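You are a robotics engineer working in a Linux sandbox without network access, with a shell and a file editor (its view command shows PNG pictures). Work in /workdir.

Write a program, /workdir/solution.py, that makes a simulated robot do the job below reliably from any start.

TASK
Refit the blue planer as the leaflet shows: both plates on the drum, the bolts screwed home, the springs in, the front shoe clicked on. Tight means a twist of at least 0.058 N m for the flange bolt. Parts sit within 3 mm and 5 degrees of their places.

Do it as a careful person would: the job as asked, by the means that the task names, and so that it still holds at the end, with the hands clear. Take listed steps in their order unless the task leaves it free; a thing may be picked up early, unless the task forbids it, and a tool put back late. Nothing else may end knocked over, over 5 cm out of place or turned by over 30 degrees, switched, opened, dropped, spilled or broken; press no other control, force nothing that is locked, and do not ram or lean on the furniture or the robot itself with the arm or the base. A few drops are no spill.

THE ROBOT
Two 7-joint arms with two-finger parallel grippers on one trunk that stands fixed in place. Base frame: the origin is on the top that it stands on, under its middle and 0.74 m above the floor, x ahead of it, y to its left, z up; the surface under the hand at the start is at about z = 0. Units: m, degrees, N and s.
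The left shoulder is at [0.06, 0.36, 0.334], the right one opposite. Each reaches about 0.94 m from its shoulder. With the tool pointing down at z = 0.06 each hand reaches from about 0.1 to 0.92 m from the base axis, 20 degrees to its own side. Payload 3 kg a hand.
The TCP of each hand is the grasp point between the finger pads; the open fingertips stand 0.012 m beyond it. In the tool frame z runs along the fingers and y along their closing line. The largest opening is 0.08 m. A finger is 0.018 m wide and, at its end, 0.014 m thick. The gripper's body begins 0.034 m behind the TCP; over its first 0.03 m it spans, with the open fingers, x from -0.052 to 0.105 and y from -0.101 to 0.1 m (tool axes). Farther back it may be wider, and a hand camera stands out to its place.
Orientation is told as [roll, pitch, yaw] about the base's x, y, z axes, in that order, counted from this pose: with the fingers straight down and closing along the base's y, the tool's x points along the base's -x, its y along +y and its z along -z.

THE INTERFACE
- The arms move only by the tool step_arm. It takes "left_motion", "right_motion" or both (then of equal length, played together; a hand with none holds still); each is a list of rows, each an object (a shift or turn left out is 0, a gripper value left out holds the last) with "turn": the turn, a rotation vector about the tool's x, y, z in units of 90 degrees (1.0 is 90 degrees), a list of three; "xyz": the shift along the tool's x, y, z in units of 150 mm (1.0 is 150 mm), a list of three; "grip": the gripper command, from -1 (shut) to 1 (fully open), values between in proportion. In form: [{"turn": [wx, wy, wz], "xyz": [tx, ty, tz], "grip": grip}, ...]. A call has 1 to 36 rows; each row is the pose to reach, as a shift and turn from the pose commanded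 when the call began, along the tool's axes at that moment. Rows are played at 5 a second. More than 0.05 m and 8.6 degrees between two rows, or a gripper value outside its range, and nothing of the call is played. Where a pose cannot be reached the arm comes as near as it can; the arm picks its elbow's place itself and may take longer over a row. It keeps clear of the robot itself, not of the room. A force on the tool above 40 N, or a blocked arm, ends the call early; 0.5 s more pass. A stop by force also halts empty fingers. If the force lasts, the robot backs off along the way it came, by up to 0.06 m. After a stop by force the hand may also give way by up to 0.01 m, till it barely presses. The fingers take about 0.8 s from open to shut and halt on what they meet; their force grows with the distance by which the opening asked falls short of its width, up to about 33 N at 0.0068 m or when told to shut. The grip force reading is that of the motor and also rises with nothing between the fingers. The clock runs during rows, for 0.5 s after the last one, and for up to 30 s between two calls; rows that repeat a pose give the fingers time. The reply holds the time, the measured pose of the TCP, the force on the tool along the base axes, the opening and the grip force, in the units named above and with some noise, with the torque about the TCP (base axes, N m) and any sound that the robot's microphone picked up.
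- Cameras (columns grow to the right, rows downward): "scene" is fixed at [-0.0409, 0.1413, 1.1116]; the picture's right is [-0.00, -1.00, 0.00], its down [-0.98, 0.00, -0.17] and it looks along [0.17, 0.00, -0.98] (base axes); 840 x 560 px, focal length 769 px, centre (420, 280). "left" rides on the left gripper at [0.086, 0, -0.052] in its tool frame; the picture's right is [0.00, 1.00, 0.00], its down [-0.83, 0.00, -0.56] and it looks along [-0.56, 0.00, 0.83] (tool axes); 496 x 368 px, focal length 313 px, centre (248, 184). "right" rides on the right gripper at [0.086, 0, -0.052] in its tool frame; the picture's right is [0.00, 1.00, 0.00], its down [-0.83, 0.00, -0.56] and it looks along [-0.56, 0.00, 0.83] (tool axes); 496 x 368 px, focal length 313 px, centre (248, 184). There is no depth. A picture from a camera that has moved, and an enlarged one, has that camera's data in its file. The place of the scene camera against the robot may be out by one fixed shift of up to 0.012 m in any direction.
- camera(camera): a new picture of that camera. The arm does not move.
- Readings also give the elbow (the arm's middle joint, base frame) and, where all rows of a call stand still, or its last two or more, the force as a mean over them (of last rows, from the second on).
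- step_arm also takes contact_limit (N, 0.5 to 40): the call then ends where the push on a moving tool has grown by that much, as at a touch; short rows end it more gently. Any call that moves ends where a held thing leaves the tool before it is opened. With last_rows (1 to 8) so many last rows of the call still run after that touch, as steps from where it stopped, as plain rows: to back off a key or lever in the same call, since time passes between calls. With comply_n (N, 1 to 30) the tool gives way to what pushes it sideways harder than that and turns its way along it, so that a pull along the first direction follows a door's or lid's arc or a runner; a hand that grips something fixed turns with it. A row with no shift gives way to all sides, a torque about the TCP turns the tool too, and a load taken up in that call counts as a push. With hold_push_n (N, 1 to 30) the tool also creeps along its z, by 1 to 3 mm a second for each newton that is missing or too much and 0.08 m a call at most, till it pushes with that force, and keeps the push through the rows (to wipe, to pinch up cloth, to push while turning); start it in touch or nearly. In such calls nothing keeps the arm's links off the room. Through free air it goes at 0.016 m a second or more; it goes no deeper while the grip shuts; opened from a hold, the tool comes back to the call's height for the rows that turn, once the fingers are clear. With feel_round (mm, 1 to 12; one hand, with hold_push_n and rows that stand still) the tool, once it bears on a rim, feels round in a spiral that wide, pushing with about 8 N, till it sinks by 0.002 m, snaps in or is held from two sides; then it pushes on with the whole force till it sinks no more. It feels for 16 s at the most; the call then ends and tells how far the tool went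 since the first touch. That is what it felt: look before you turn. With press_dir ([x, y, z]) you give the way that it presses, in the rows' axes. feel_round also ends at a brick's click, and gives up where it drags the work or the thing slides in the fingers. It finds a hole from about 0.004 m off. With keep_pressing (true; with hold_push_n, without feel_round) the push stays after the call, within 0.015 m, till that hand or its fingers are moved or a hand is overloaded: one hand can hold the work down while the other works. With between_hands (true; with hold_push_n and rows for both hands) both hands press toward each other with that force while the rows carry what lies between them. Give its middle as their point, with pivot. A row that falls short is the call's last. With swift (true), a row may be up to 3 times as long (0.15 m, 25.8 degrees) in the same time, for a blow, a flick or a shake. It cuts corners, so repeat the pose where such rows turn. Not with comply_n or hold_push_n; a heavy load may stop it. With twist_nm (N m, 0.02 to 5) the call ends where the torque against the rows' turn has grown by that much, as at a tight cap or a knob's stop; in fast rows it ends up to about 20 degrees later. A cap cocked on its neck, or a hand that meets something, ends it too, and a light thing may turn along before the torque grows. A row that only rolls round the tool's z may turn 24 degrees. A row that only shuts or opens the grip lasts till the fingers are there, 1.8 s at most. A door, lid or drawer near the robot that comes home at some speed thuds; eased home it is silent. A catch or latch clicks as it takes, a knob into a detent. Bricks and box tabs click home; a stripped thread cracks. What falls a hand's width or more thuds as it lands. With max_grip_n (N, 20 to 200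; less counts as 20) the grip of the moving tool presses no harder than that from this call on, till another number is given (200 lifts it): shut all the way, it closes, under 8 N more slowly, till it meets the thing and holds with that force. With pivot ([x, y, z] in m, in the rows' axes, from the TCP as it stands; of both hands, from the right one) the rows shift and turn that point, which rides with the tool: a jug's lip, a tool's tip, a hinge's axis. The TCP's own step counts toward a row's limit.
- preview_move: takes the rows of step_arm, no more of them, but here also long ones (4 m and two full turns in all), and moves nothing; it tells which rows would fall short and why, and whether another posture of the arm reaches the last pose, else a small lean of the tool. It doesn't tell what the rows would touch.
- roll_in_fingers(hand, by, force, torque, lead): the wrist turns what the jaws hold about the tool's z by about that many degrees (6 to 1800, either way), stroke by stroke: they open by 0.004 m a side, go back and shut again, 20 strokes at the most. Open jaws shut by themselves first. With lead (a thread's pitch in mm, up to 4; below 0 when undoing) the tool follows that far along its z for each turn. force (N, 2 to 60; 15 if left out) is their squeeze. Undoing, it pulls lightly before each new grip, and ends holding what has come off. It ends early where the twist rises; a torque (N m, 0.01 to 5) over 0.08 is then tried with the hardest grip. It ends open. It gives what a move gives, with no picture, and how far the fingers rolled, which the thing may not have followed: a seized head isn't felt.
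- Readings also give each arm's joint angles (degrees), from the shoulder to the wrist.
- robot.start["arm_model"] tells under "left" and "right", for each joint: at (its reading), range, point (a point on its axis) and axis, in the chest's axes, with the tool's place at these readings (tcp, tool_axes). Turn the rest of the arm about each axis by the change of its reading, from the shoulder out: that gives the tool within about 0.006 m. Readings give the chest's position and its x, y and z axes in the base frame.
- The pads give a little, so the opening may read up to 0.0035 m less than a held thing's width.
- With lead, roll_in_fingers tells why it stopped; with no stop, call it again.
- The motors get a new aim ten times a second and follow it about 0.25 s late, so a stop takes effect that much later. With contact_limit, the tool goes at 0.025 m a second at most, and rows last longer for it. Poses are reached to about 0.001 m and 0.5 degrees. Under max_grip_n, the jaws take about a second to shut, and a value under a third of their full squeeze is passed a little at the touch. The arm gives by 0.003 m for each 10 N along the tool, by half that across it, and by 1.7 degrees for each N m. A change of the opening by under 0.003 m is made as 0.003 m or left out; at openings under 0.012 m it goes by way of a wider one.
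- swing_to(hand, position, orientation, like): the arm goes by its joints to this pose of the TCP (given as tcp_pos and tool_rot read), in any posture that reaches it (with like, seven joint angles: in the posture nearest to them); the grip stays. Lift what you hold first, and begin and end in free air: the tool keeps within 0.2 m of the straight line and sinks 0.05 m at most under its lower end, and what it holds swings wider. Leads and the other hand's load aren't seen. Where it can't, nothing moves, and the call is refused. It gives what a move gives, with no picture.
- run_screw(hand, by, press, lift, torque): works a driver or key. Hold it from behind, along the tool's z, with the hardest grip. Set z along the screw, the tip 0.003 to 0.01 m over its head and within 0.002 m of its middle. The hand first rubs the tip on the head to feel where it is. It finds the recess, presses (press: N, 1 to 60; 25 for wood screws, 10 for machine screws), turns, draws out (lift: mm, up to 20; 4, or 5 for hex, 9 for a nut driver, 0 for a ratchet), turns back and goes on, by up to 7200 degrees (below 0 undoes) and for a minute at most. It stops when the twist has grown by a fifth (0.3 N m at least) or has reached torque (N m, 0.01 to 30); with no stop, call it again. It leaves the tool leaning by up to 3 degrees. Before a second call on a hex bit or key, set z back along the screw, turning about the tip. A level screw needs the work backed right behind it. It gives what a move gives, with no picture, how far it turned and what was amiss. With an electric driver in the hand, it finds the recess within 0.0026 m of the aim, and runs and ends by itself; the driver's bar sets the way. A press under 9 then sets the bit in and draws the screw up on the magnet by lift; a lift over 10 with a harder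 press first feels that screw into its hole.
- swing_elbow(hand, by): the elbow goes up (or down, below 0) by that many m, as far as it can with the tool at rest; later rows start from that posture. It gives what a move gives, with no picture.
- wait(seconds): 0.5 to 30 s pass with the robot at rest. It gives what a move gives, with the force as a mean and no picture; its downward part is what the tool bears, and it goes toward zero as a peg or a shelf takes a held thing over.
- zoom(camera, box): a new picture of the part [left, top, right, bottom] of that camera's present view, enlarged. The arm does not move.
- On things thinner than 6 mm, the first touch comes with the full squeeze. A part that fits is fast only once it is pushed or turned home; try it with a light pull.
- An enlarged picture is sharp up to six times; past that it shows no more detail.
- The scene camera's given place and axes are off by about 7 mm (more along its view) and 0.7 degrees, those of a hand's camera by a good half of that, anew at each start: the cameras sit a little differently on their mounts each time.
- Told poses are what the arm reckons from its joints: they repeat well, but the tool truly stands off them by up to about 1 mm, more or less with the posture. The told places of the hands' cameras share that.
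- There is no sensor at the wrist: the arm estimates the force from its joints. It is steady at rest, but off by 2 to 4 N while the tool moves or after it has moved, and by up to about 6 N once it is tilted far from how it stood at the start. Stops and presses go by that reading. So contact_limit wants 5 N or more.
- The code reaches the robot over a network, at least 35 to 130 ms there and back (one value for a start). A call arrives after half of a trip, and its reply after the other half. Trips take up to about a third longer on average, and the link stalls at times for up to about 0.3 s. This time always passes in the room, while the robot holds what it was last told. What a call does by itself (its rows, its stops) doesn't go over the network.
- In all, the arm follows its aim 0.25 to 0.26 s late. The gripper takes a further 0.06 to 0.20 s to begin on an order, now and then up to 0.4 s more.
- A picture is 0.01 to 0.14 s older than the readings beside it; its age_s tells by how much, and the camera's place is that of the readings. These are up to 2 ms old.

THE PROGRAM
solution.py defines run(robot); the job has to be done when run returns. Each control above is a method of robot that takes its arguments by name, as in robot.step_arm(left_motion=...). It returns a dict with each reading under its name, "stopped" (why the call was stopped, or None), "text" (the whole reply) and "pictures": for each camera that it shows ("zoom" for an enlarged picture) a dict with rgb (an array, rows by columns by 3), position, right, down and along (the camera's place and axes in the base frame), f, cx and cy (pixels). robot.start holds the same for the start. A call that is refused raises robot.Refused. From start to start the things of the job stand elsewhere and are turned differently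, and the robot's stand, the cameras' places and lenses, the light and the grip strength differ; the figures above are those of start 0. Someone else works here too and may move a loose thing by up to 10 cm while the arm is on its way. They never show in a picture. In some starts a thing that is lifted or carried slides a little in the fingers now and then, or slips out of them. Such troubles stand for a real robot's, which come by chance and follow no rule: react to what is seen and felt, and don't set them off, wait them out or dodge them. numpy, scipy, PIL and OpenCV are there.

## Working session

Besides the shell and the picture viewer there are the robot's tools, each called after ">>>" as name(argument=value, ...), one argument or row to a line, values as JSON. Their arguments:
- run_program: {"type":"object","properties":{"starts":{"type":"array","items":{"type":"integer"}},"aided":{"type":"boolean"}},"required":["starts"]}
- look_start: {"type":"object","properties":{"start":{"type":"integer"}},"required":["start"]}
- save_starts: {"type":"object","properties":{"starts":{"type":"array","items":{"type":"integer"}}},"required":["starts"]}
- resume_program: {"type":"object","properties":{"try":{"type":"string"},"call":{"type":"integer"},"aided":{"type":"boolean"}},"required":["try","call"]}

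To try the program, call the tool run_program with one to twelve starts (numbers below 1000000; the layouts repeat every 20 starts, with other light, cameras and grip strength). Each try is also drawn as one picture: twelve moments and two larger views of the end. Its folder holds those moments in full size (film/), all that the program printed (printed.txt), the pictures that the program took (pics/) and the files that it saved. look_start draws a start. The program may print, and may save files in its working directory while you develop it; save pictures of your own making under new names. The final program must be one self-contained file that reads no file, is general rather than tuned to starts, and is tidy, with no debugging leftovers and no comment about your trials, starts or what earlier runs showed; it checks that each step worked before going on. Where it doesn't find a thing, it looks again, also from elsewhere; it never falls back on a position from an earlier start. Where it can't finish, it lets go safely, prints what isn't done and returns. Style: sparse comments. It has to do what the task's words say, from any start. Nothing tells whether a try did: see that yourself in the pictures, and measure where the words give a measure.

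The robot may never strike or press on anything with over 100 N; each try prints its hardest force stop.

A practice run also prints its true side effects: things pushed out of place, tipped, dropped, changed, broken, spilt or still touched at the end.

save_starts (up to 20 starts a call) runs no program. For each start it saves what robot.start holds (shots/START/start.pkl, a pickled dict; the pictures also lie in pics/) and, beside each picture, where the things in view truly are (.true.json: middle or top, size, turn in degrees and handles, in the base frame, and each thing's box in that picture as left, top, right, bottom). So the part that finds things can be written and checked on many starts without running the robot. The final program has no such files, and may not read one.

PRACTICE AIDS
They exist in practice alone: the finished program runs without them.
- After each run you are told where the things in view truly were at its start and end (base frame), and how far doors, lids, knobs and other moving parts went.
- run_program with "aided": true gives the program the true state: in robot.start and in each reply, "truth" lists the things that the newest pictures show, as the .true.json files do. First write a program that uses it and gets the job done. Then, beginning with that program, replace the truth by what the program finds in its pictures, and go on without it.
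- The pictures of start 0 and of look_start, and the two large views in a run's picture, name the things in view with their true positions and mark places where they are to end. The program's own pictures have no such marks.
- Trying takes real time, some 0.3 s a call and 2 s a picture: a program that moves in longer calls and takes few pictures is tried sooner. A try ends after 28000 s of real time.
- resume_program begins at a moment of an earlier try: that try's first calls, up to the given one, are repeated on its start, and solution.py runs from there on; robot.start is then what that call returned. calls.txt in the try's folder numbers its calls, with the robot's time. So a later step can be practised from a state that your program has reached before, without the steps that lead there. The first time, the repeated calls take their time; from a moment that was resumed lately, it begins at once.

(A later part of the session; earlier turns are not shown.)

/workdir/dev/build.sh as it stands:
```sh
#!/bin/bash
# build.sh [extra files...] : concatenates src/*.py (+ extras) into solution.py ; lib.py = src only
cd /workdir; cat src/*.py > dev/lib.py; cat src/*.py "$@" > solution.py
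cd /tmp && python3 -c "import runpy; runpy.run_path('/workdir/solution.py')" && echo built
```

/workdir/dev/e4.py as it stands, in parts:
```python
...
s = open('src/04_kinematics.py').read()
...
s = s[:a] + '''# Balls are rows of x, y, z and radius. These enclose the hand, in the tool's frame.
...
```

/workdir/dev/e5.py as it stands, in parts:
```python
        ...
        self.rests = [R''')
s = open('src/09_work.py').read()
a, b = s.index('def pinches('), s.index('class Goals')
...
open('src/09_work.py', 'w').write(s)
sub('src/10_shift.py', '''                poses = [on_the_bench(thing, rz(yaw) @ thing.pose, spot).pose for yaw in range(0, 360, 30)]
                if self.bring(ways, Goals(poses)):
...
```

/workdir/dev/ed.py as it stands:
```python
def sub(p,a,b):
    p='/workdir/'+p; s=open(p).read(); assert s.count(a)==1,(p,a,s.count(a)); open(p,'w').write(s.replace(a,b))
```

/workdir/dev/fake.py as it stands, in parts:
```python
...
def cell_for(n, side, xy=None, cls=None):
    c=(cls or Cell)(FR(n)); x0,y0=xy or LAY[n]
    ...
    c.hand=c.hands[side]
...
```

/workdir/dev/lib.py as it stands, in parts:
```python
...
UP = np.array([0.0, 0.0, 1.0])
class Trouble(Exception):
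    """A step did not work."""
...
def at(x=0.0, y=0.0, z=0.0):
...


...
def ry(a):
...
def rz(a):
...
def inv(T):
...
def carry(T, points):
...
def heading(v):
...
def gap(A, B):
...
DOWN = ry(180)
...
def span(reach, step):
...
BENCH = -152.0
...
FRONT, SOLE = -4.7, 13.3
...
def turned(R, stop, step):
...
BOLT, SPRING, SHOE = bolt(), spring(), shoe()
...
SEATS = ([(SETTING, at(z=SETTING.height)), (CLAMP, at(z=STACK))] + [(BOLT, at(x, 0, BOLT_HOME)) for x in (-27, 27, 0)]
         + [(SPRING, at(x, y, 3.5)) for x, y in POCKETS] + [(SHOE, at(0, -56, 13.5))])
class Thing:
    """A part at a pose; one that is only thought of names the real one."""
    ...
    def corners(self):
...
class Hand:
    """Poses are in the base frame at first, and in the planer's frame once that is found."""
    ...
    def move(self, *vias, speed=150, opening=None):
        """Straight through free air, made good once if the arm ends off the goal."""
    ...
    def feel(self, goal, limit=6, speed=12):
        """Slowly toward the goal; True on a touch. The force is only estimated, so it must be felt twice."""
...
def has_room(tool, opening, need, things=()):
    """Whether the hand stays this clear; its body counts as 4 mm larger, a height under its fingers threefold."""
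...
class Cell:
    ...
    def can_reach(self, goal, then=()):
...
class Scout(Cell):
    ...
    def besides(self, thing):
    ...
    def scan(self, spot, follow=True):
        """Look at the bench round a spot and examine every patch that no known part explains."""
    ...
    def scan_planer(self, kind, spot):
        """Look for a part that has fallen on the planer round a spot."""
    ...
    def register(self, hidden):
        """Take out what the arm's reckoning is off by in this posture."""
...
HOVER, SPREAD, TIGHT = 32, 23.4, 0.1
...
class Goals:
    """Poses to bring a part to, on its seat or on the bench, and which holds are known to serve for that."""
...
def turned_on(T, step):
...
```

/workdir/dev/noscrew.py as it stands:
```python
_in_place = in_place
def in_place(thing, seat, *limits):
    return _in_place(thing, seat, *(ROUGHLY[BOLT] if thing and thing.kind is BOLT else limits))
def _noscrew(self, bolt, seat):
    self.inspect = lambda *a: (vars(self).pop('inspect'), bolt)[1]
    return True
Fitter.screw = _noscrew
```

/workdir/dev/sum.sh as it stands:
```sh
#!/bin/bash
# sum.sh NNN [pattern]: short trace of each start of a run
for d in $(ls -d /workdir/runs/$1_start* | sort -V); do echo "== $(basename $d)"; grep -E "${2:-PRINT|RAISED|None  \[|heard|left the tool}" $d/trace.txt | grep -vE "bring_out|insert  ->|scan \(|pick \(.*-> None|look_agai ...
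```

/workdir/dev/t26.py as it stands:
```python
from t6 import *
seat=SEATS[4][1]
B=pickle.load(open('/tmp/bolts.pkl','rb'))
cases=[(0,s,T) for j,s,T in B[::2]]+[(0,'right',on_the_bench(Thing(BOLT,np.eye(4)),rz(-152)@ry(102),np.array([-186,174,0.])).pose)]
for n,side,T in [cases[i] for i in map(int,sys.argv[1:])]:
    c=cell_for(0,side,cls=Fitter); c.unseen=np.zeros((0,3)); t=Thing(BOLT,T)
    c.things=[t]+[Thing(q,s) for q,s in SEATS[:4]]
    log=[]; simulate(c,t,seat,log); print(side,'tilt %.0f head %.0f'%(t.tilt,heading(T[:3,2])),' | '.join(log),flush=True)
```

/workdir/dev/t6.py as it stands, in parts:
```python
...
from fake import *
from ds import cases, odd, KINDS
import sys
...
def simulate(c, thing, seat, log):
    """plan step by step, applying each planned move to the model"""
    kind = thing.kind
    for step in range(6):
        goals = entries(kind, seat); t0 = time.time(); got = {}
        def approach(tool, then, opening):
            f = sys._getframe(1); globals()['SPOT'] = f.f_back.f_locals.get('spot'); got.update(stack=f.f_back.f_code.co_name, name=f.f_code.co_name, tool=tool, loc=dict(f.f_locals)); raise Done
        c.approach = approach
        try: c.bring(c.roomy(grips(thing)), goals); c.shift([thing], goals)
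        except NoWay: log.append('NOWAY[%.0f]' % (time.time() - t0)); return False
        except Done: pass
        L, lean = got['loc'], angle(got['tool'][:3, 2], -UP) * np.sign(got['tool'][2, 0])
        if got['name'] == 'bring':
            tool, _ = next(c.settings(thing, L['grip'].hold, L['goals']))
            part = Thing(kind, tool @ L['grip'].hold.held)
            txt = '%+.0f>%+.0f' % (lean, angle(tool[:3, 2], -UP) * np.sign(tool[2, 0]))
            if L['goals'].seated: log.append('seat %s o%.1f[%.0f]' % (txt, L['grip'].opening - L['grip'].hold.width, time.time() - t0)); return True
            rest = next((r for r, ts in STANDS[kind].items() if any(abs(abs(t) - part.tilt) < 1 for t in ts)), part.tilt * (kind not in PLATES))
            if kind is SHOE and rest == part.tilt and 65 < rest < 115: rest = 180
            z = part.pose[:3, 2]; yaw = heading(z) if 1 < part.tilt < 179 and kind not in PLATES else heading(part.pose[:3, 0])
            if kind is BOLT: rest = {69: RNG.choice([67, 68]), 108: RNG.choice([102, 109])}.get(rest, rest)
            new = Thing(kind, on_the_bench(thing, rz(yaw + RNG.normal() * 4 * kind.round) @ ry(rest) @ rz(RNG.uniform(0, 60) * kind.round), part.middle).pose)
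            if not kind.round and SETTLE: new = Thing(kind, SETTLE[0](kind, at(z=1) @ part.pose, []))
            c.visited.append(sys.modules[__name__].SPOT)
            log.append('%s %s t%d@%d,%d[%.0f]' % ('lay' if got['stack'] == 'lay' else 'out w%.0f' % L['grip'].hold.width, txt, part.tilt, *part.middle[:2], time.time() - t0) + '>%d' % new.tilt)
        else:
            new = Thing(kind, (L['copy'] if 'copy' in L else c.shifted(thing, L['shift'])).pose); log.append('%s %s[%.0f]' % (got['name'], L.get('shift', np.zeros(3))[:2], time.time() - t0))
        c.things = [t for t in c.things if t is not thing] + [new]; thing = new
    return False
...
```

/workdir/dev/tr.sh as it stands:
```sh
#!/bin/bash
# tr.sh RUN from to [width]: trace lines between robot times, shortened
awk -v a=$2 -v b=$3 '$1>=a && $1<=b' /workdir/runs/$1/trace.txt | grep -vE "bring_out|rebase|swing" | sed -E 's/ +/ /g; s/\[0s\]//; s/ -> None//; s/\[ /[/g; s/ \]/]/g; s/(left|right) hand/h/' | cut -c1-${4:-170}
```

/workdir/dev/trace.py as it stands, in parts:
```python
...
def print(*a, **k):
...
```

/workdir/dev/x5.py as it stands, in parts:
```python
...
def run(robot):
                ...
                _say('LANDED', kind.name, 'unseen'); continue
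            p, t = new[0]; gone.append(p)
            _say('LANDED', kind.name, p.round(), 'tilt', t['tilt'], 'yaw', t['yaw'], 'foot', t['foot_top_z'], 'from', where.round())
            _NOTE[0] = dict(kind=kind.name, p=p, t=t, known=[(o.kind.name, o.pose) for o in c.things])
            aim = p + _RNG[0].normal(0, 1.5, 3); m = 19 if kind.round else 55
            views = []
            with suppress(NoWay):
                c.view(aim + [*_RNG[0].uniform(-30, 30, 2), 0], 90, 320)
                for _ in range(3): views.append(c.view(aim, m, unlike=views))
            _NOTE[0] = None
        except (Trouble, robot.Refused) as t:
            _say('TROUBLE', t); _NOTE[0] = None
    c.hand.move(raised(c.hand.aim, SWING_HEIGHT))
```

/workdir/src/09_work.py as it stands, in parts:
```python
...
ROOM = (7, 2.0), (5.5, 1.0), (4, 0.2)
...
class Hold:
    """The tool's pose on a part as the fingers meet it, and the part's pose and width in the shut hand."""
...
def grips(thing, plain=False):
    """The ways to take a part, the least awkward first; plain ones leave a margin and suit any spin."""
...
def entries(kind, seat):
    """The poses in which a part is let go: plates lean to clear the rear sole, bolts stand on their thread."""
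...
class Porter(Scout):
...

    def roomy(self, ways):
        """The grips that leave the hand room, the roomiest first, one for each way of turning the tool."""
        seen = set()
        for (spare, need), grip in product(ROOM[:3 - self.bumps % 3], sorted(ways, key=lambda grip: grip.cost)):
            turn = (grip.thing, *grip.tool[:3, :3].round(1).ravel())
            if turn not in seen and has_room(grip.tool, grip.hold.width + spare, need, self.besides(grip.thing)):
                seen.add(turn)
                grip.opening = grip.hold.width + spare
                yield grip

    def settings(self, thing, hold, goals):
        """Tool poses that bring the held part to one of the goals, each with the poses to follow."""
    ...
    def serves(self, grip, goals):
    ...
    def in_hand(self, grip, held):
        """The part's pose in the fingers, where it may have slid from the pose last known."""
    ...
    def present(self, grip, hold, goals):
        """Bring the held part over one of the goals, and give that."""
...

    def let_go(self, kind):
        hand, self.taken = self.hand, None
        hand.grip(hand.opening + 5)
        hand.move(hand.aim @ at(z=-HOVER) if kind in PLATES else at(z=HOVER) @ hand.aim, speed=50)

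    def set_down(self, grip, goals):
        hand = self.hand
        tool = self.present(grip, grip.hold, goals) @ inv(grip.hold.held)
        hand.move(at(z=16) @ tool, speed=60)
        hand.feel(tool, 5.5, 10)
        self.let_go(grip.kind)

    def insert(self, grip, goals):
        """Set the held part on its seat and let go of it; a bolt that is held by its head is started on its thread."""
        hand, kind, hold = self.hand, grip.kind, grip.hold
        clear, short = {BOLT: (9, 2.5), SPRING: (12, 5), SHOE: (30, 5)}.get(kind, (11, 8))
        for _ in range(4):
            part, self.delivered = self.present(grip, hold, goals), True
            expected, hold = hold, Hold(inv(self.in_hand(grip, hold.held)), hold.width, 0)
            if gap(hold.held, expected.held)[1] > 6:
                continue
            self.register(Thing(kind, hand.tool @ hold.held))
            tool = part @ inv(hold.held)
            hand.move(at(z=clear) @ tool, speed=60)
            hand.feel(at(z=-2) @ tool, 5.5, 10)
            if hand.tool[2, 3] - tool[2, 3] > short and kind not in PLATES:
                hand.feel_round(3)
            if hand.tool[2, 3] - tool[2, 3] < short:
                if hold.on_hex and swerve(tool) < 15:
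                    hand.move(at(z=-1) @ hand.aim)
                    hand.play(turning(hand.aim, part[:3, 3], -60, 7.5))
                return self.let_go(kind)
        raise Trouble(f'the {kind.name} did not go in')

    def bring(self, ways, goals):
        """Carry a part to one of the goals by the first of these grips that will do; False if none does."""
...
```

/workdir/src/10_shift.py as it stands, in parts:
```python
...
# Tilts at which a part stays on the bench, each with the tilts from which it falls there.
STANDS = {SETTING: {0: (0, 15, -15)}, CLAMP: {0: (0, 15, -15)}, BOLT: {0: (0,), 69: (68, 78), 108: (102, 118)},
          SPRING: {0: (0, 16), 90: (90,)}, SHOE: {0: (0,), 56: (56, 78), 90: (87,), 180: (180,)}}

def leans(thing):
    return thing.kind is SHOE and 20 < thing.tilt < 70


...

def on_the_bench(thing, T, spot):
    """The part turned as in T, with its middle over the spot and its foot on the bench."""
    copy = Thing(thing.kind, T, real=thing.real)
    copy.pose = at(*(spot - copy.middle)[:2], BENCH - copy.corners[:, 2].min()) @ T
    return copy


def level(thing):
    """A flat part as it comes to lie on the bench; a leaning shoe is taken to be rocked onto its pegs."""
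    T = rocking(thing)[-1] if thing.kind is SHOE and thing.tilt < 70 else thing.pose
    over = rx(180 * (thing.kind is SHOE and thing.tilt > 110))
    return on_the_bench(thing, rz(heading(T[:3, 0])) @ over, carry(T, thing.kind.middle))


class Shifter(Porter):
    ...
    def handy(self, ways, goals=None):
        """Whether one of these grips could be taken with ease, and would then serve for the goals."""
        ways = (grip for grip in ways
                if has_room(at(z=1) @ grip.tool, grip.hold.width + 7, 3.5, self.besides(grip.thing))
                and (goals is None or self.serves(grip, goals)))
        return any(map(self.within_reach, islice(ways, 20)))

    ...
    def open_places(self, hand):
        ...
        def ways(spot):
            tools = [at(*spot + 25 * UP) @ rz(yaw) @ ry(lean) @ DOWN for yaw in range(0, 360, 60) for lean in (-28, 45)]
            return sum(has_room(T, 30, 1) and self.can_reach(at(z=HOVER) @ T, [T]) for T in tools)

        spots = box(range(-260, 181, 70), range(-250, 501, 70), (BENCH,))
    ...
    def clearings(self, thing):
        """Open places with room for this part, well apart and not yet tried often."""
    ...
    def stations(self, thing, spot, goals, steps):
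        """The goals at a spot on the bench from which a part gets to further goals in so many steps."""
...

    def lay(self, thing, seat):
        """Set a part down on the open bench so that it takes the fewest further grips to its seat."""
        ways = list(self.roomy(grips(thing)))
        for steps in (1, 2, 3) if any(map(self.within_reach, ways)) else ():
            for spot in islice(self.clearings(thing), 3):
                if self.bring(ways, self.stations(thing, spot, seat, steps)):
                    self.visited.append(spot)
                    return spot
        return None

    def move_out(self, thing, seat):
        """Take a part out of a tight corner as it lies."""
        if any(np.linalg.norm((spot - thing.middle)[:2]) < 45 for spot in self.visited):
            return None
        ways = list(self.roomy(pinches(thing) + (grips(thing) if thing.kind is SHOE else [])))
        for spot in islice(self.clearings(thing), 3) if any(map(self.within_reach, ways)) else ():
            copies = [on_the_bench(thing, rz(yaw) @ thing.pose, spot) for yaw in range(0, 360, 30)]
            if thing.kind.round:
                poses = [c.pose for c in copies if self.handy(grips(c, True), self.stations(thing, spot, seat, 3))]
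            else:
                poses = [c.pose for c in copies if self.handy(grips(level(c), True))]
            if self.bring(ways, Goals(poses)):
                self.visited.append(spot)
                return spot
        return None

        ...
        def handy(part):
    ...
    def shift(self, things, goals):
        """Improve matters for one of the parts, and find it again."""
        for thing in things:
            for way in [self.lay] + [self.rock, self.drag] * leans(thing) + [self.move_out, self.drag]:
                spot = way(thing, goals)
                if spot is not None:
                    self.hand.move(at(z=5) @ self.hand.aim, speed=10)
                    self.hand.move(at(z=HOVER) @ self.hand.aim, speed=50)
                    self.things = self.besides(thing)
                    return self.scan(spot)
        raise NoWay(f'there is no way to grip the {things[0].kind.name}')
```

```bash
cd /workdir && PYTHONPATH=dev python3 - <<'E'
from ed import sub
sub('src/09_work.py', '''    def roomy(self, ways):
        """The grips that leave the hand room, the roomiest first, one for each way of turning the tool."""
        seen = set()
        for (spare, need), grip in product(ROOM[:3 - self.bumps % 3], sorted(ways, key=lambda grip: grip.cost)):
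            turn = (grip.thing, *grip.tool[:3, :3].round(1).ravel())
            if turn not in seen and has_room(grip.tool, grip.hold.width + spare, need, self.besides(grip.thing)):
''', '''    def roomy(self, ways, room=None, raise_by=0):
        """The grips that leave the hand room, the roomiest first, one for each way of turning the tool."""
        seen, room = set(), room or ROOM[:3 - self.bumps % 3]
        for (spare, need), grip in product(room, sorted(ways, key=lambda grip: grip.cost)):
            turn, tool = (grip.thing, *grip.tool[:3, :3].round(1).ravel()), at(z=raise_by) @ grip.tool
            if turn not in seen and has_room(tool, grip.hold.width + spare, need, self.besides(grip.thing)):
''')
sub('src/10_shift.py', '''        ways = (grip for grip in ways
                if has_room(at(z=1) @ grip.tool, grip.hold.width + 7, 3.5, self.besides(grip.thing))
                and (goals is None or self.serves(grip, goals)))
''', '''        ways = (grip for grip in self.roomy(ways, [(7, 3.5)], 1) if goals is None or self.serves(grip, goals))
''')
sub('src/09_work.py', '''    def let_go(self, kind):''', '''    def align(self, grip, hold, goals):
        """The goal over which the held part is brought, and the hold as it is seen there."""
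        for _ in range(4):
            part, self.delivered = self.present(grip, hold, goals), goals.seated
            expected, hold = hold, Hold(inv(self.in_hand(grip, hold.held)), hold.width, 0)
            if gap(hold.held, expected.held)[1] < 6:
                return part, hold
        raise Trouble(f'the {grip.kind.name} does not sit still in the fingers')

    def let_go(self, kind):''')
sub('src/09_work.py', '''        hand = self.hand
        tool = self.present(grip, grip.hold, goals) @ inv(grip.hold.held)
        hand.move(at(z=16) @ tool, speed=60)
        hand.feel(tool, 5.5, 10)
''', '''        hand, hold = self.hand, grip.hold
        part, hold = self.align(grip, hold, goals) if grip.kind.round else (self.present(grip, hold, goals), hold)
        tool = part @ inv(hold.held)
        hand.move(at(z=16) @ tool, speed=60)
        hand.feel(at(z=-1) @ tool, 5.5, 10)
''')
sub('src/09_work.py', '''        for _ in range(4):
            part, self.delivered = self.present(grip, hold, goals), True
            expected, hold = hold, Hold(inv(self.in_hand(grip, hold.held)), hold.width, 0)
            if gap(hold.held, expected.held)[1] > 6:
                continue
            self.register(''', '''        for _ in range(3):
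            part, hold = self.align(grip, hold, goals)
            self.register(''')
sub('src/10_shift.py', '''def on_the_bench(thing, T, spot):
    """The part turned as in T, with its middle over the spot and its foot on the bench."""
    copy = Thing(thing.kind, T, real=thing.real)
    copy.pose = at(*(spot - copy.middle)[:2], BENCH - copy.corners[:, 2].min()) @ T
''', '''def resting(thing, T, spot):
    """The part turned as in T, with its middle over the spot and its foot as high as that."""
    copy = Thing(thing.kind, T, real=thing.real)
    copy.pose = at(*(spot - copy.middle)[:2], spot[2] - copy.corners[:, 2].min()) @ T
''')
sub('src/10_shift.py', "return on_the_bench(thing, rz(heading(T[:3, 0])) @ over, carry(T, thing.kind.middle))",
  "return resting(thing, rz(heading(T[:3, 0])) @ over, np.r_[carry(T, thing.kind.middle)[:2], BENCH])")
sub('src/10_shift.py', '''        """Set a part down on the open bench so that it takes the fewest further grips to its seat."""
        ways = list(self.roomy(grips(thing)))
        for steps in (1, 2, 3) if any(map(self.within_reach, ways)) else ():
            for spot in islice(self.clearings(thing), 3):
                if self.bring(ways, self.stations(thing, spot, seat, steps)):
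''', '''        """Set a part down in the open so that it takes the fewest further grips to its seat."""
        ways, goals = list(self.roomy(grips(thing))), self.upright(thing, seat)
        if thing.kind.round and self.bring(ways, goals):
            return PERCH
        for steps in (1, 2) if any(map(self.within_reach, ways)) else ():
            for spot in islice(self.clearings(thing), 3):
                if self.bring(ways, self.stations(thing, spot, goals, steps)):
''')
sub('src/10_shift.py', '''    def lay(self, thing, seat):''', '''    def upright(self, thing, seat):
        """A round part goes to its seat by way of the rear sole, where the hand can lean far to stand it up."""
        return self.stations(thing, PERCH, seat, 1) if thing.kind.round else seat

    def lay(self, thing, seat):''')
sub('src/10_shift.py', '''                poses = [c.pose for c in copies if self.handy(grips(c, True), self.stations(thing, spot, seat, 3))]
''', '''                goals = self.stations(thing, spot, self.upright(thing, seat), 2)
                poses = [c.pose for c in copies if self.handy(grips(c, True), goals)]
''')
sub('src/10_shift.py', "69: (68, 78), 108: (102, 118)}", "69: (68, 78), 110: (102, 118)}")
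sub('src/10_shift.py', '''

def leans(thing):''', '''PERCH = np.array([0, 90, SOLE])


def leans(thing):''')
sub('src/10_shift.py', "                    return self.scan(spot)\n", "                    return self.scan_planer(thing.kind, spot) if spot is PERCH else self.scan(spot)\n")
E
sed -i 's/on_the_bench(/resting(/g' src/10_shift.py
dev/build.sh; cd dev; grep -l on_the_bench *.py; sed -i 's/^from ds import cases, odd, KINDS/from ds import cases, odd, KINDS\ndef on_the_bench(t, T, p): return resting(t, T, np.r_[p[:2], SOLE if p[2] > 0.1 else BENCH])/' t6.py
cat > t29.py <<'E'
from t6 import *
for n in map(int,sys.argv[2:]):
    side=sys.argv[1]
    c=cell_for(n,side,cls=Fitter); c.unseen=np.zeros((0,3)); t=Thing(BOLT,at(-186,174,-140)); c.things=[t]+[Thing(q,s) for q,s in SEATS[:4]]
    goals=c.upright(t,entries(BOLT,SEATS[4][1]))
    print(n,side,len(goals.poses),'serving side holds',[a for a in span(180,5) if any(c.settings(t,Hold(at(z=-6.6)@ry(a)@DOWN@at(0,0,-7.6),14,0),goals))])
    for spot in islice(c.clearings(t),3):
      for k in (1,2):
        t0=time.time(); st=c.stations(t,spot,goals,k); d={}
        for P in st.poses: d.setdefault(round(Thing(BOLT,P).tilt),set()).add(round(heading(P[:3,2] if Thing(BOLT,P).tilt>1 else P[:3,0])))
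        print('  ',spot[:2],k,{a:(sorted(b) if len(b)<12 else 'all') for a,b in d.items() if a in (0,68,102)},'%.0fs'%(time.time()-t0),flush=True)
E
python3 t29.py right 0 9 > /tmp/a.txt & python3 t29.py left 0 9 > /tmp/b.txt; wait; cat /tmp/a.txt /tmp/b.txt
```

```text
built
e1.py
e2.py
e5.py
t15.py
t26.py
t6.py
0 right 24 serving side holds [np.int64(-50), np.int64(-45), np.int64(-40), np.int64(-35), np.int64(-30), np.int64(-25), np.int64(-20), np.int64(-15), np.int64(-10), np.int64(-5), np.int64(0), np.int64(5), np.int64(10), np.int64(15), np.int64(20), np.int64(25), np.int64(30), np.int64(35), np.int64(40), np.int64(45), np.int64(50), np.int64(55), np.int64(60)]
   [  20. -250.] 1 {68: [60, 90]} 15s
   [  20. -250.] 2 {0: 'all', 68: [60, 90]} 9s
   [-50. 380.] 1 {0: 'all', 68: [-60, -30, 0]} 4s
   [-50. 380.] 2 {0: 'all', 68: [-60, -30, 0]} 6s
   [ 160. -180.] 1 {0: 'all', 68: [60, 90, 120, 150]} 5s
   [ 160. -180.] 2 {0: 'all', 68: [-60, -30, 60, 90, 120, 150], 102: [60]} 5s
9 right 24 serving side holds [np.int64(-50), np.int64(-45), np.int64(-40), np.int64(-35), np.int64(-30), np.int64(-25), np.int64(-20), np.int64(-15), np.int64(-10), np.int64(-5), np.int64(0), np.int64(5), np.int64(10), np.int64(15), np.int64(20), np.int64(25), np.int64(30), np.int64(35), np.int64(40), np.int64(45), np.int64(50), np.int64(55), np.int64(60)]
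   [-120.  380.] 1 {0: 'all', 68: 'all'} 4s
   [-120.  380.] 2 {0: 'all', 68: 'all', 102: 'all'} 2s
   [-260.  310.] 1 {0: 'all', 68: [-120, -90, -60, -30, 0]} 4s
   [-260.  310.] 2 {0: 'all', 68: [-120, -90, -60, -30, 0]} 10s
   [-260.  -40.] 1 {68: [30, 60, 90, 120]} 10s
   [-260.  -40.] 2 {68: [30, 60, 90, 120]} 16s
0 left 24 serving side holds [np.int64(-40), np.int64(-35), np.int64(-30), np.int64(-25), np.int64(-20), np.int64(-15), np.int64(-10), np.int64(-5), np.int64(0), np.int64(5), np.int64(10), np.int64(15), np.int64(20), np.int64(25), np.int64(30), np.int64(35), np.int64(40), np.int64(45), np.int64(50), np.int64(55), np.int64(60)]
   [  20. -250.] 1 {0: 'all', 68: [60, 90, 120]} 4s
   [  20. -250.] 2 {0: 'all', 68: [-120, -90, -60, 60, 90, 120], 102: [90, 120]} 3s
   [ 160. -180.] 1 {0: 'all', 68: [60, 90, 120, 150]} 3s
   [ 160. -180.] 2 {0: 'all', 68: [-90, -60, 60, 90, 120, 150], 102: [60]} 3s
   [160. -40.] 1 {0: 'all', 68: [-60]} 3s
   [160. -40.] 2 {0: 'all', 68: [-60]} 4s
9 left 24 serving side holds [np.int64(-45), np.int64(-40), np.int64(-35), np.int64(-30), np.int64(-25), np.int64(-20), np.int64(-15), np.int64(-10), np.int64(-5), np.int64(0), np.int64(5), np.int64(10), np.int64(15), np.int64(20), np.int64(25), np.int64(30), np.int64(35), np.int64(40), np.int64(45), np.int64(50), np.int64(55), np.int64(60)]
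   [-120.  380.] 1 {68: [-120, -90, -60, -30, 0, 30, 60]} 14s
   [-120.  380.] 2 {68: [-150, -120, -90, -60, -30, 0, 30, 60, 90, 150, 180]} 30s
   [-260.  -40.] 1 {0: 'all', 68: [0, 30, 60, 90]} 4s
   [-260.  -40.] 2 {0: 'all', 68: [0, 30, 60, 90]} 7s
   [-260.  310.] 1 {68: [-150, -120, -90, -60, -30, 0]} 12s
   [-260.  310.] 2 {68: [-150, -120, -90, -60, -30, 0]} 20s
```

```bash
cd /workdir && PYTHONPATH=dev python3 - <<'E'
from ed import sub
sub('src/10_shift.py', '''            tools = [at(*spot + 25 * UP) @ rz(yaw) @ ry(lean) @ DOWN for yaw in range(0, 360, 60) for lean in (-28, 45)]
            return sum(has_room(T, 30, 1) and self.can_reach(at(z=HOVER) @ T, [T]) for T in tools)
''', '''            tools = [[at(*spot + 25 * UP) @ R @ DOWN for R in turned(ry(lean), 360, 60)] for lean in (-28, 0, 45)]
            return sum(sum(has_room(T, 30, 1) and self.can_reach(at(z=HOVER) @ T, [T]) for T in row) ** 0.5 for row in tools)
''')
E
dev/build.sh; cd dev; cat > t30.py <<'E'
from t6 import *
side=sys.argv[1]
for n in (0,9,3,12):
    c=cell_for(n,side,cls=Fitter); c.unseen=np.zeros((0,3)); t=Thing(BOLT,at(-186,174,-140)); c.things=[t]+[Thing(q,s) for q,s in SEATS[:4]]
    for p in ((0,90),(0,135),(-15,140),(15,140),(0,170)):
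        goals=Goals(turned_on(resting(t,np.eye(4),np.r_[p,SOLE]).pose,30))
        ok=[int(a) for a in list(range(-75,-39,5))+list(range(50,76,5)) if any(c.settings(t,Hold(at(z=-6.6)@ry(a)@DOWN@at(0,0,-7.6),14,0),goals))]
        print(n,side,p,min(ok),max(ok),end=' | ')
    t0=time.time(); print([s[:2].tolist() for s in islice(c.clearings(t),3)],'%.0fs'%(time.time()-t0),flush=True)
E
python3 t30.py right > /tmp/a.txt & python3 t30.py left > /tmp/b.txt; wait; cat /tmp/a.txt /tmp/b.txt
```

```text
built
0 right (0, 90) -50 60 | 0 right (0, 135) -50 60 | 0 right (-15, 140) -50 75 | 0 right (15, 140) -50 70 | 0 right (0, 170) -75 75 | [[160.0, -110.0], [-50.0, 380.0], [20.0, -250.0]] 2s
9 right (0, 90) -50 60 | 9 right (0, 135) -50 60 | 9 right (-15, 140) -50 75 | 9 right (15, 140) -50 70 | 9 right (0, 170) -75 75 | [[-50.0, 380.0], [-190.0, 380.0], [160.0, -110.0]] 4s
3 right (0, 90) -50 60 | 3 right (0, 135) -50 60 | 3 right (-15, 140) -50 60 | 3 right (15, 140) -50 55 | 3 right (0, 170) -50 55 | [[-120.0, -180.0], [-260.0, -40.0], [160.0, -110.0]] 8s
12 right (0, 90) -45 60 | 12 right (0, 135) -50 60 | 12 right (-15, 140) -50 75 | 12 right (15, 140) -50 70 | 12 right (0, 170) -75 75 | [[160.0, -110.0], [-50.0, 380.0], [20.0, -180.0]] 4s
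0 left (0, 90) -40 60 | 0 left (0, 135) -50 55 | 0 left (-15, 140) -50 60 | 0 left (15, 140) -40 50 | 0 left (0, 170) -50 55 | [[20.0, -250.0], [160.0, -110.0], [-120.0, -180.0]] 2s
9 left (0, 90) -45 60 | 9 left (0, 135) -50 60 | 9 left (-15, 140) -50 75 | 9 left (15, 140) -50 70 | 9 left (0, 170) -75 75 | [[-260.0, -40.0], [-50.0, 310.0], [-120.0, -180.0]] 5s
3 left (0, 90) -40 55 | 3 left (0, 135) -50 60 | 3 left (-15, 140) -50 70 | 3 left (15, 140) -50 70 | 3 left (0, 170) -75 70 | [[-50.0, 450.0], [-120.0, -180.0], [160.0, -110.0]] 5s
12 left (0, 90) -45 60 | 12 left (0, 135) -55 60 | 12 left (-15, 140) -55 75 | 12 left (15, 140) -50 70 | 12 left (0, 170) -75 75 | [[-50.0, -250.0], [160.0, -110.0], [-50.0, 380.0]] 4s
```

```bash
cd /workdir && sed -i 's/PERCH = np.array(\[0, 90, SOLE\])/PERCH = np.array([0, 130, SOLE])/' src/10_shift.py && dev/build.sh && cd dev && sed -i "s/c.visited.append(sys.modules\[__name__\].SPOT)/c.visited += [SPOT] * (SPOT is not None)/" t6.py && (timeout 570 python3 t26.py 5 0 1 2 3 > /tmp/a.txt 2>&1 & timeout 570 python3 t6.py bolt 1 > /tmp/b.txt 2>&1; wait; cat /tmp/a.txt /tmp/b.txt)
```

```text
built
right tilt 102 head -152 out w15 +20>+20 t101@160,-109[14]>109 | lay -10>+22 t78@160,-110[5]>68 | lay -8>+60 t0@0,130[1]>0 | seat -0>-0 o7.0[0]
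right tilt 102 head -95 lay +23>+7 t117@160,-110[28]>109 | lay -10>+22 t78@160,-110[5]>68 | lay -8>+60 t0@0,130[1]>0 | seat -0>-0 o7.0[0]
right tilt 109 head -97 lay +21>+12 t117@160,-110[25]>109 | lay -10>+22 t78@160,-110[5]>67 | lay -12>+55 t0@0,130[2]>0 | seat -0>-0 o7.0[0]
left tilt 109 head 52 lay -24>+7 t78@20,-250[7]>68 | lay -8>+60 t0@0,130[2]>0 | seat -0>-0 o7.0[0]
left tilt 68 head 120 lay -8>+60 t0@0,130[2]>0 | seat -0>-0 o7.0[0]
 9 bolt   t180 y 184 (-184, 80)   right lay +40>-22 t117@-50,380[20]>109 | lay +30>-2 t78@-50,380[5]>68 | lay -8>+60 t0@0,130[2]>0 | seat -0>-0 o7.0[0]
15 bolt   t180 y 342 (-119, 64)   right lay +45>-17 t117@160,-110[29]>109 | lay -25>+7 t78@-50,-180[5]>68 | lay -3>-3 t68@-50,-180[6]>67 | lay -12>+55 t0@0,130[2]>0 | seat -0>-0 o7.0[0]
 0 bolt   t102 y  51 (-107, 15)   right NOWAY[2]
 0 bolt   t102 y  51 (-107, 15)   left  NOWAY[2]
16 bolt   t180 y 341 (-140, 15)   right out w6 -0>-0 t179@-50,380[18]>179 | lay +40>-22 t117@-50,380[16]>109 | lay +30>-2 t78@-50,380[5]>68 | lay -8>+60 t0@0,130[2]>0 | seat -0>-0 o7.0[0]
 4 bolt   t180 y 112 (-225, 149)  right drag [-5. -5.][55] | NOWAY[48]
 4 bolt   t180 y 112 (-225, 149)  left  lay +40>-22 t117@160,-110[21]>109 | lay +20>-12 t78@-120,-180[7]>67 | lay -12>+55 t0@0,130[2]>0 | seat -0>-0 o7.0[0]
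17 bolt   t 67 y 152 (56, -169)   right lay -7>+60 t0@0,130[1]>0 | seat -0>-0 o7.0[0]
 5 bolt   t102 y 297 (-96, 92)    right NOWAY[34]
 5 bolt   t102 y 297 (-96, 92)    left  NOWAY[35]
 5 bolt   t102 y 147 (-130, 60)   right lay +42>+8 t68@160,-110[8]>68 | lay +23>-45 t0@0,130[2]>0 | seat -0>-0 o7.0[0]
12 bolt   t102 y 197 (-190, 150)  right lay +7>-17 t78@160,-110[8]>68 | lay -8>+60 t0@0,130[2]>0 | seat -0>-0 o7.0[0]
 1 bolt   t 67 y   9 (-120, 170)  right drag [-60.   0.][8] | lay +22>-45 t0@0,130[2]>0 | seat -0>-0 o7.0[0]
```

```bash
cd /workdir && cat > dev/cap.py <<'E'


class _Cap(BaseException): pass
_read_cap = Hand.read
_T0 = [None]
def _capped_read(self, reply):
    _read_cap(self, reply)
    if _T0[0] is None: _T0[0] = _time.time()
    if reply.get('clock', 0) > _LIMIT[0] or _time.process_time() > _LIMIT[1]: raise _Cap()
Hand.read = _capped_read
_LIMIT = [1300, 500]
_run = run
def run(robot):
    try: _run(robot)
    except _Cap: print('CAPPED')
E
dev/build.sh dev/rec.py dev/trace.py dev/noscrew.py dev/cap.py
```

```text
built
```

>>> run_program(
  starts=[0,8,12,18,3,5],
  aided=true,
)

```text
start 0: the program ran to its end; ended at 945 s after 574 calls; force stops 0; side effects: none; picture: runs/054_start0/film.png
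truly, at the start (base frame, m): setting plate middle [0.144, 0.2, 0.021], turned -90.0 degrees; drum clamp plate middle [0.144, 0.148, 0.022], turned -90.0 degrees; shoe spring middle [0.147, -0.101, 0.014], turned -87.0 degrees; shoe spring middle [0.163, -0.071, 0.014], turned -90.0 degrees; flange bolt middle [0.091, 0.134, 0.007], turned -62.0 degrees; flange bolt middle [0.161, 0.105, 0.022], turned -90.0 degrees; flange bolt middle [0.146, 0.081, 0.022], turned -90.0 degrees; front shoe middle [0.14, -0.2, 0.014], turned -84.0 degrees; planer leaflet middle [0.477, 0.329, 0.133], turned -83.0 degrees
truly, at the end (base frame, m): setting plate middle [0.277, -0.04, 0.153], turned -90.0 degrees; drum clamp plate middle [0.277, -0.04, 0.156], turned -90.0 degrees; shoe spring middle [0.3, -0.096, 0.147], turned 154.0 degrees; shoe spring middle [0.256, -0.096, 0.147], turned -111.0 degrees; flange bolt middle [0.277, -0.04, 0.16], turned 0.0 degrees; flange bolt middle [0.304, -0.04, 0.16], turned -121.0 degrees; flange bolt middle [0.25, -0.04, 0.16], turned -119.0 degrees; front shoe middle [0.277, -0.096, 0.149], turned -90.0 degrees; pivot nut middle [0.277, -0.42, 0.049], turned -90.0 degrees
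Setback: the fingers met something on their way to the bolt.
Setback: the fingers met something on their way to the bolt.

start 8: the program ran to its end; ended at 1166 s after 656 calls; force stops 0; side effects: none; picture: runs/054_start8/film.png
truly, at the start (base frame, m): setting plate middle [0.244, 0.25, 0.021], turned -90.0 degrees; drum clamp plate middle [0.244, 0.198, 0.022], turned -90.0 degrees; shoe spring middle [0.225, -0.021, 0.014], turned -90.0 degrees; shoe spring middle [0.262, -0.02, 0.014], turned -86.0 degrees; flange bolt middle [0.231, 0.155, 0.022], turned -90.0 degrees; flange bolt middle [0.261, 0.155, 0.022], turned -90.0 degrees; flange bolt middle [0.246, 0.131, 0.022], turned -90.0 degrees; front shoe middle [0.252, -0.143, 0.014], turned 99.0 degrees; planer leaflet middle [0.594, 0.379, 0.133], turned -91.0 degrees
truly, at the end (base frame, m): setting plate middle [0.377, 0.01, 0.153], turned -90.0 degrees; drum clamp plate middle [0.377, 0.01, 0.156], turned -90.0 degrees; shoe spring middle [0.356, -0.046, 0.147], turned -68.0 degrees; shoe spring middle [0.4, -0.046, 0.147], turned -66.0 degrees; flange bolt middle [0.404, 0.01, 0.16], turned -119.0 degrees; flange bolt middle [0.35, 0.01, 0.16], turned -120.0 degrees; flange bolt middle [0.377, 0.01, 0.16], turned -120.0 degrees; front shoe middle [0.377, -0.046, 0.149], turned 90.0 degrees; pivot nut middle [0.377, -0.37, 0.049], turned -90.0 degrees
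Setback: the left arm was stopped: stopped in row 8 (left hand): the held thing left the tool; the commanded pose is now the measured one.
Setback: the left arm was stopped: stopped in row 11 (left hand): the held thing left the tool; the commanded pose is now the measured one.
Setback: the left arm was stopped: stopped in row 7 (left hand): the held thing left the tool; the commanded pose is now the measured one.
Setback: the front shoe did not go in.

start 12: the program ran to its end; ended at 950 s after 572 calls; force stops 0; side effects: none; picture: runs/054_start12/film.png
truly, at the start (base frame, m): setting plate middle [0.194, 0.15, 0.021], turned -90.0 degrees; drum clamp plate middle [0.194, 0.098, 0.022], turned -90.0 degrees; shoe spring middle [0.17, -0.142, 0.014], turned -103.0 degrees; shoe spring middle [0.221, -0.145, 0.014], turned -84.0 degrees; flange bolt middle [0.181, 0.055, 0.022], turned -90.0 degrees; flange bolt middle [0.211, 0.055, 0.022], turned -90.0 degrees; flange bolt middle [0.196, 0.031, 0.022], turned -90.0 degrees; front shoe middle [0.193, -0.237, 0.018], turned -168.0 degrees; planer leaflet middle [0.549, 0.291, 0.133], turned -81.0 degrees
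truly, at the end (base frame, m): setting plate middle [0.327, -0.09, 0.153], turned -90.0 degrees; drum clamp plate middle [0.327, -0.09, 0.156], turned -90.0 degrees; shoe spring middle [0.305, -0.146, 0.147], turned 154.0 degrees; shoe spring middle [0.35, -0.146, 0.147], turned -6.0 degrees; flange bolt middle [0.327, -0.09, 0.16], turned -125.0 degrees; flange bolt middle [0.3, -0.09, 0.16], turned -120.0 degrees; flange bolt middle [0.354, -0.09, 0.16], turned -114.0 degrees; front shoe middle [0.327, -0.146, 0.149], turned -90.0 degrees; pivot nut middle [0.327, -0.47, 0.049], turned -90.0 degrees

start 18: the program ran to its end; ended at 786 s after 475 calls; force stops 0; side effects: none; picture: runs/054_start18/film.png
truly, at the start (base frame, m): setting plate middle [0.244, 0.3, 0.021], turned -90.0 degrees; drum clamp plate middle [0.244, 0.248, 0.022], turned -90.0 degrees; shoe spring middle [0.225, 0.029, 0.014], turned -90.0 degrees; shoe spring middle [0.244, -0.002, 0.014], turned -79.0 degrees; flange bolt middle [0.231, 0.205, 0.022], turned -90.0 degrees; flange bolt middle [0.261, 0.205, 0.022], turned -90.0 degrees; flange bolt middle [0.246, 0.181, 0.022], turned -90.0 degrees; front shoe middle [0.232, -0.082, 0.018], turned 96.0 degrees; planer leaflet middle [0.552, 0.444, 0.133], turned -76.0 degrees; door key middle [0.333, 0.766, 0.044], turned -90.0 degrees; door knob middle [0.333, 0.815, 0.045], turned -90.0 degrees
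truly, at the end (base frame, m): setting plate middle [0.377, 0.06, 0.153], turned -90.0 degrees; drum clamp plate middle [0.377, 0.06, 0.156], turned -90.0 degrees; shoe spring middle [0.355, 0.004, 0.147], turned -89.0 degrees; shoe spring middle [0.399, 0.004, 0.147], turned 156.0 degrees; flange bolt middle [0.404, 0.06, 0.16], turned -120.0 degrees; flange bolt middle [0.35, 0.06, 0.16], turned -115.0 degrees; flange bolt middle [0.377, 0.06, 0.16], turned -120.0 degrees; front shoe middle [0.377, 0.004, 0.149], turned 90.0 degrees; pivot nut middle [0.377, -0.32, 0.049], turned -90.0 degrees

start 3: the program ran to its end; ended at 768 s after 478 calls; force stops 0; side effects: none; picture: runs/054_start3/film.png
truly, at the start (base frame, m): setting plate middle [0.244, 0.35, 0.021], turned -90.0 degrees; drum clamp plate middle [0.244, 0.298, 0.022], turned -90.0 degrees; shoe spring middle [0.225, 0.079, 0.014], turned -90.0 degrees; flange bolt middle [0.231, 0.255, 0.022], turned -90.0 degrees; flange bolt middle [0.261, 0.255, 0.022], turned -90.0 degrees; flange bolt middle [0.246, 0.231, 0.022], turned -90.0 degrees; front shoe middle [0.31, -0.099, 0.017], turned 109.0 degrees; planer leaflet middle [0.541, 0.495, 0.133], turned -79.0 degrees
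truly, at the end (base frame, m): setting plate middle [0.377, 0.11, 0.153], turned -90.0 degrees; drum clamp plate middle [0.377, 0.11, 0.156], turned -90.0 degrees; shoe spring middle [0.355, 0.054, 0.147], turned -115.0 degrees; shoe spring middle [0.4, 0.054, 0.147], turned -107.0 degrees; flange bolt middle [0.377, 0.11, 0.16], turned -120.0 degrees; flange bolt middle [0.35, 0.11, 0.16], turned -120.0 degrees; flange bolt middle [0.404, 0.11, 0.16], turned -119.0 degrees; front shoe middle [0.377, 0.054, 0.149], turned 90.0 degrees; pivot nut middle [0.377, -0.27, 0.049], turned -90.0 degrees

start 5: the program ran to its end; ended at 598 s after 394 calls; force stops 0; side effects: none; picture: runs/054_start5/film.png
truly, at the start (base frame, m): setting plate middle [0.194, 0.25, 0.021], turned -90.0 degrees; drum clamp plate middle [0.194, 0.198, 0.022], turned -90.0 degrees; shoe spring middle [0.175, -0.021, 0.014], turned -90.0 degrees; shoe spring middle [0.214, -0.022, 0.014], turned -108.0 degrees; flange bolt middle [0.181, 0.155, 0.022], turned -90.0 degrees; flange bolt middle [0.211, 0.155, 0.022], turned -90.0 degrees; flange bolt middle [0.196, 0.131, 0.022], turned -90.0 degrees; front shoe middle [0.18, -0.119, 0.018], turned -105.0 degrees; planer leaflet middle [0.521, 0.305, 0.133], turned -87.0 degrees
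truly, at the end (base frame, m): setting plate middle [0.327, 0.01, 0.153], turned -91.0 degrees; drum clamp plate middle [0.327, 0.01, 0.156], turned -90.0 degrees; shoe spring middle [0.305, -0.046, 0.147], turned -114.0 degrees; shoe spring middle [0.349, -0.046, 0.147], turned -110.0 degrees; flange bolt middle [0.327, 0.01, 0.16], turned -120.0 degrees; flange bolt middle [0.3, 0.01, 0.16], turned -120.0 degrees; flange bolt middle [0.354, 0.01, 0.16], turned -119.0 degrees; front shoe middle [0.327, -0.046, 0.149], turned -90.0 degrees; pivot nut middle [0.327, -0.37, 0.049], turned -90.0 degrees
```

```bash
cd /workdir; dev/sum.sh 054 " lay | move_out | drag | rock |PRINT|RAISED|left the tool" 130 | grep -v "None" ; dev/tr.sh 054_start0 280 620 210 | grep -vE "^ *[0-9]* (scan|preview|insert|set_down)" | head -50
```

```text
== 054_start0
  287 pick (grip bolt@[-186.1  174.  -144.7] yaw -39 tilt 102 err [-0.3 -0.1  0.5] tilt 102 tool [-187.9  172.7 -135.7   32.6   11
  287 lay  RAISED Trouble the fingers met something on their way to the bolt []
  287 PRINT Setback: the fingers met something on their way to the bolt.
  345 pick (grip bolt@[-186.1  174.1 -144.7] yaw -39 tilt 102 err [-0.4  0.1  0.5] tilt 102 tool [-187.9  172.5 -135.7   32.5   11
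  345 lay  RAISED Trouble the fingers met something on their way to the bolt []
  345 PRINT Setback: the fingers met something on their way to the bolt.
  424 lay  -> [ 160. -110. -152.]  [6s] 
  487 lay  -> [  0.  130.   13.3]  [1s] 
  696 drag  -> [-174.5  -62.5 -137.5]  [12s] 
  802 drag  -> [-137.2 -174.1 -138. ]  [3s] 
  862 rock  -> [-138.1 -164.6 -135.5]  [1s] 
== 054_start3
  452 drag  -> [-174.2  -55.2 -137.5]  [12s] 
  520 drag  -> [-183.2  -55.1 -144.8]  [8s] 
  654 drag  -> [-108.6 -239.9 -138.3]  [1s] 
  694 rock  -> [-104.5 -247.2 -135.5]  [1s] 
== 054_start5
  486 drag  -> [-147.5 -176.4 -133.8]  [2s] 
  524 rock  -> [-145.1 -162.9 -135.5]  [1s] 
== 054_start8
  476 drag  -> [-125.2 -176.1 -138.5]  [2s] 
  513 rock  -> [-126.4 -167.6 -135.5]  [1s] 
  548 insert  RAISED Trouble the left arm was stopped: stopped in row 8 (left hand): the held thing left the tool; the commanded p
  548 PRINT Setback: the left arm was stopped: stopped in row 8 (left hand): the held thing left the tool; the commanded pose is n
  585 rock  -> [-125.2 -170.4 -135.5]  [1s] 
  619 insert  RAISED Trouble the left arm was stopped: stopped in row 11 (left hand): the held thing left the tool; the commanded 
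  619 PRINT Setback: the left arm was stopped: stopped in row 11 (left hand): the held thing left the tool; the commanded pose is 
  708 move_out  -> [-190. -180. -152.]  [7s] 
  747 set_down  RAISED Trouble the left arm was stopped: stopped in row 7 (left hand): the held thing left the tool; the commanded
  747 lay  RAISED Trouble the left arm was stopped: stopped in row 7 (left hand): the held thing left the tool; the commanded pose
  747 PRINT Setback: the left arm was stopped: stopped in row 7 (left hand): the held thing left the tool; the commanded pose is n
  796 lay  -> [-190. -180. -152.]  [2s] 
  903 insert  RAISED Trouble the front shoe did not go in []
  903 PRINT Setback: the front shoe did not go in.
== 054_start12
  475 drag  -> [-175.3  -55.1 -137.5]  [11s] 
  535 lay  -> [  0.  130.   13.3]  [2s] 
  602 drag  -> [-110.4 -170.7 -134.2]  [2s] 
  682 move_out  -> [  20. -250. -152.]  [6s] 
  846 rock  -> [  -4.4 -262.8 -135.5]  [1s] 
== 054_start18
  474 drag  -> [-172.5  -62.3 -137.5]  [9s] 
  526 drag  -> [-184.2  -61.7 -138.9]  [4s] 
  587 lay  -> [  0.  130.   13.3]  [4s] 
  640 drag  -> [-168.8 -166.1 -134. ]  [1s] 
  676 drag  -> [-173.3 -165.2 -138.1]  [1s] 
  712 rock  -> [-175.4 -153.6 -135.5]  [1s] 
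 283 look_again (bolt@[-186.1 174. -144.7] yaw -39 tilt 102 err [-0.3 -0.1 0.5] tilt 102) [1.42, 1.31]  
 286 stop: row 5 (h): touche now lies on the ro at [-188.04 171.87 -132.97] F [-3.3 -3.4 2.6] o 20.9
 287 stop: row 2 (h): touche now lies on the ro at [-188.24 172.07 -133.07] F [-3.1 -2.7 2.2] o 20.8
 287 pick (grip bolt@[-186.1 174. -144.7] yaw -39 tilt 102 err [-0.3 -0.1 0.5] tilt 102 tool [-187.9 172.7 -135.7 32.6 11.7 -137.2] w 14 o 21.0) RAISED Trouble the fingers met something on their way to the bolt
 287 lay RAISED Trouble the fingers met something on their way to the bolt []
 287 PRINT Setback: the fingers met something on their way to the bolt.
 289 recover ()  
 308 examine -> bolt@[-186. 174.1 -144.7] yaw -39 tilt 102 err [-0.3 0. 0.5] tilt 102 [0.42, 1.31, 1.31] [13s] 
 341 look_again (bolt@[-186.1 174.1 -144.7] yaw -39 tilt 102 err [-0.4 0.1 0.5] tilt 102) [1.41, 1.34]  
 344 stop: row 5 (h): touche now lies on the ro at [-188.19 172.43 -132.93] F [-3.6 -2.5 1.5] o 20.8
 345 stop: row 2 (h): touche now lies on the ro at [-188.29 172.63 -133.13] F [-3.3 -2.8 1.4] o 20.8
 345 pick (grip bolt@[-186.1 174.1 -144.7] yaw -39 tilt 102 err [-0.4 0.1 0.5] tilt 102 tool [-187.9 172.5 -135.7 32.5 11.7 -137.1] w 14 o 21.0) RAISED Trouble the fingers met something on their way to the bolt
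 345 lay RAISED Trouble the fingers met something on their way to the bolt []
 345 PRINT Setback: the fingers met something on their way to the bolt.
 348 recover ()  
 366 examine -> bolt@[-186.1 174.1 -144.7] yaw -39 tilt 102 err [-0.3 0.1 0.5] tilt 102 [0.4, 1.27, 1.27] [14s] 
 400 look_again (bolt@[-185.9 174.2 -144.7] yaw -39 tilt 102 err [-0.2 0.2 0.5] tilt 102) [1.52, 1.36]  
 407 pick (grip bolt@[-185.9 174.2 -144.7] yaw -39 tilt 102 err [-0.2 0.2 -31.5] tilt 101 tool [-191. 170. -136.6 1.9 0.7 -140.3] w 14 o 21.0)  
 416 in_hand -> [-2.4 -0.1 9.7 3.1 -80. -3.7]  slid [0.1 0.6 -0. 4.3 -0. -0.8]
 420 stop: row 10 (h): touche now lies on the r at [159.91 -106.81 -135.35] F [-1.7 -2.3 2.7] o 12.3
 424 lay -> [160. -110. -152.] [6s] 
 439 examine -> bolt@[160. -110.8 -146.] yaw -171 tilt 68 err [-0.2 0.1 0.1] tilt 68 [0.43, 1.47, 1.46] [15s] 
 463 look_again (bolt@[159.8 -110.7 -145.9] yaw -170 tilt 68 err [-0.4 0.3 0.1] tilt 68) [1.65, 1.53]  
 468 pick (grip bolt@[159.8 -110.7 -145.9] yaw -170 tilt 68 err [-0.4 0.3 -31.9] tilt 68 tool [160. -110.7 -135.9 -6.7 -11.7 -58.9] w 14 o 21.0)  
 478 in_hand -> [9.2 -0.1 4.9 0.9 -54.4 -1.8]  slid [-0.3 0.3 0.2 1.6 0.6 -1.1]
 482 stop: row 10 (h): touche now lies on the r at [0.38 139.65 27.31] F [-1.3 0.6 3.2] o 12.3
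 484 stop: row 3 (h): touche now lies on the ro at [0.38 139.75 27.21] F [-1.1 0.9 3.3] o 12.3
 487 lay -> [0. 130. 13.3] [1s] 
 504 look_again (bolt@[0.4 130.2 22.3] yaw 13 tilt 0 err [0.2 -0.9 0.4] tilt 0) [1.43, 1.44]  
 510 pick (grip bolt@[0.4 130.2 22.3] yaw 13 tilt 0 err [0.2 -0.9 -31.6] tilt 0 tool [0.4 130.5 38.3 0. 0. 12.7] w 10 o 17.0)  
 512 in_hand -> [0. -0. 7.1 -0.5 -0.1 -0.3]  slid [0. -0.1 -0.2 -0.5 -0.1 -0.3]
 516 stop: row 6 (h): touche now lies on the ro at [-0.16 0.38 24.89] F [-0.4 -0.6 2.] o 8.8
 517 stop: row 3 (h): touche now lies on the ro at [-0.06 0.38 24.89] F [0.4 -0.5 2.4] o 8.8
 527 inspect -> bolt@[-0.1 0.3 8.3] yaw 30 tilt 0 err [-0.2 -0. 0.4] tilt 0 [1.45] [1s] 
 577 examine -> front shoe@[-136.9 -162.6 -137.3] yaw 6 tilt 41 err [-1.7 -0.1 0.5] tilt 42 [0.4, 1.21, 1.21] [9s] 
 594 examine -> spring@[-129. -63.4 -137.5] yaw 118 tilt 0 err [-0. 0. 0.4] tilt 0 [1.56, 1.17, 1.48] [12s] 
```

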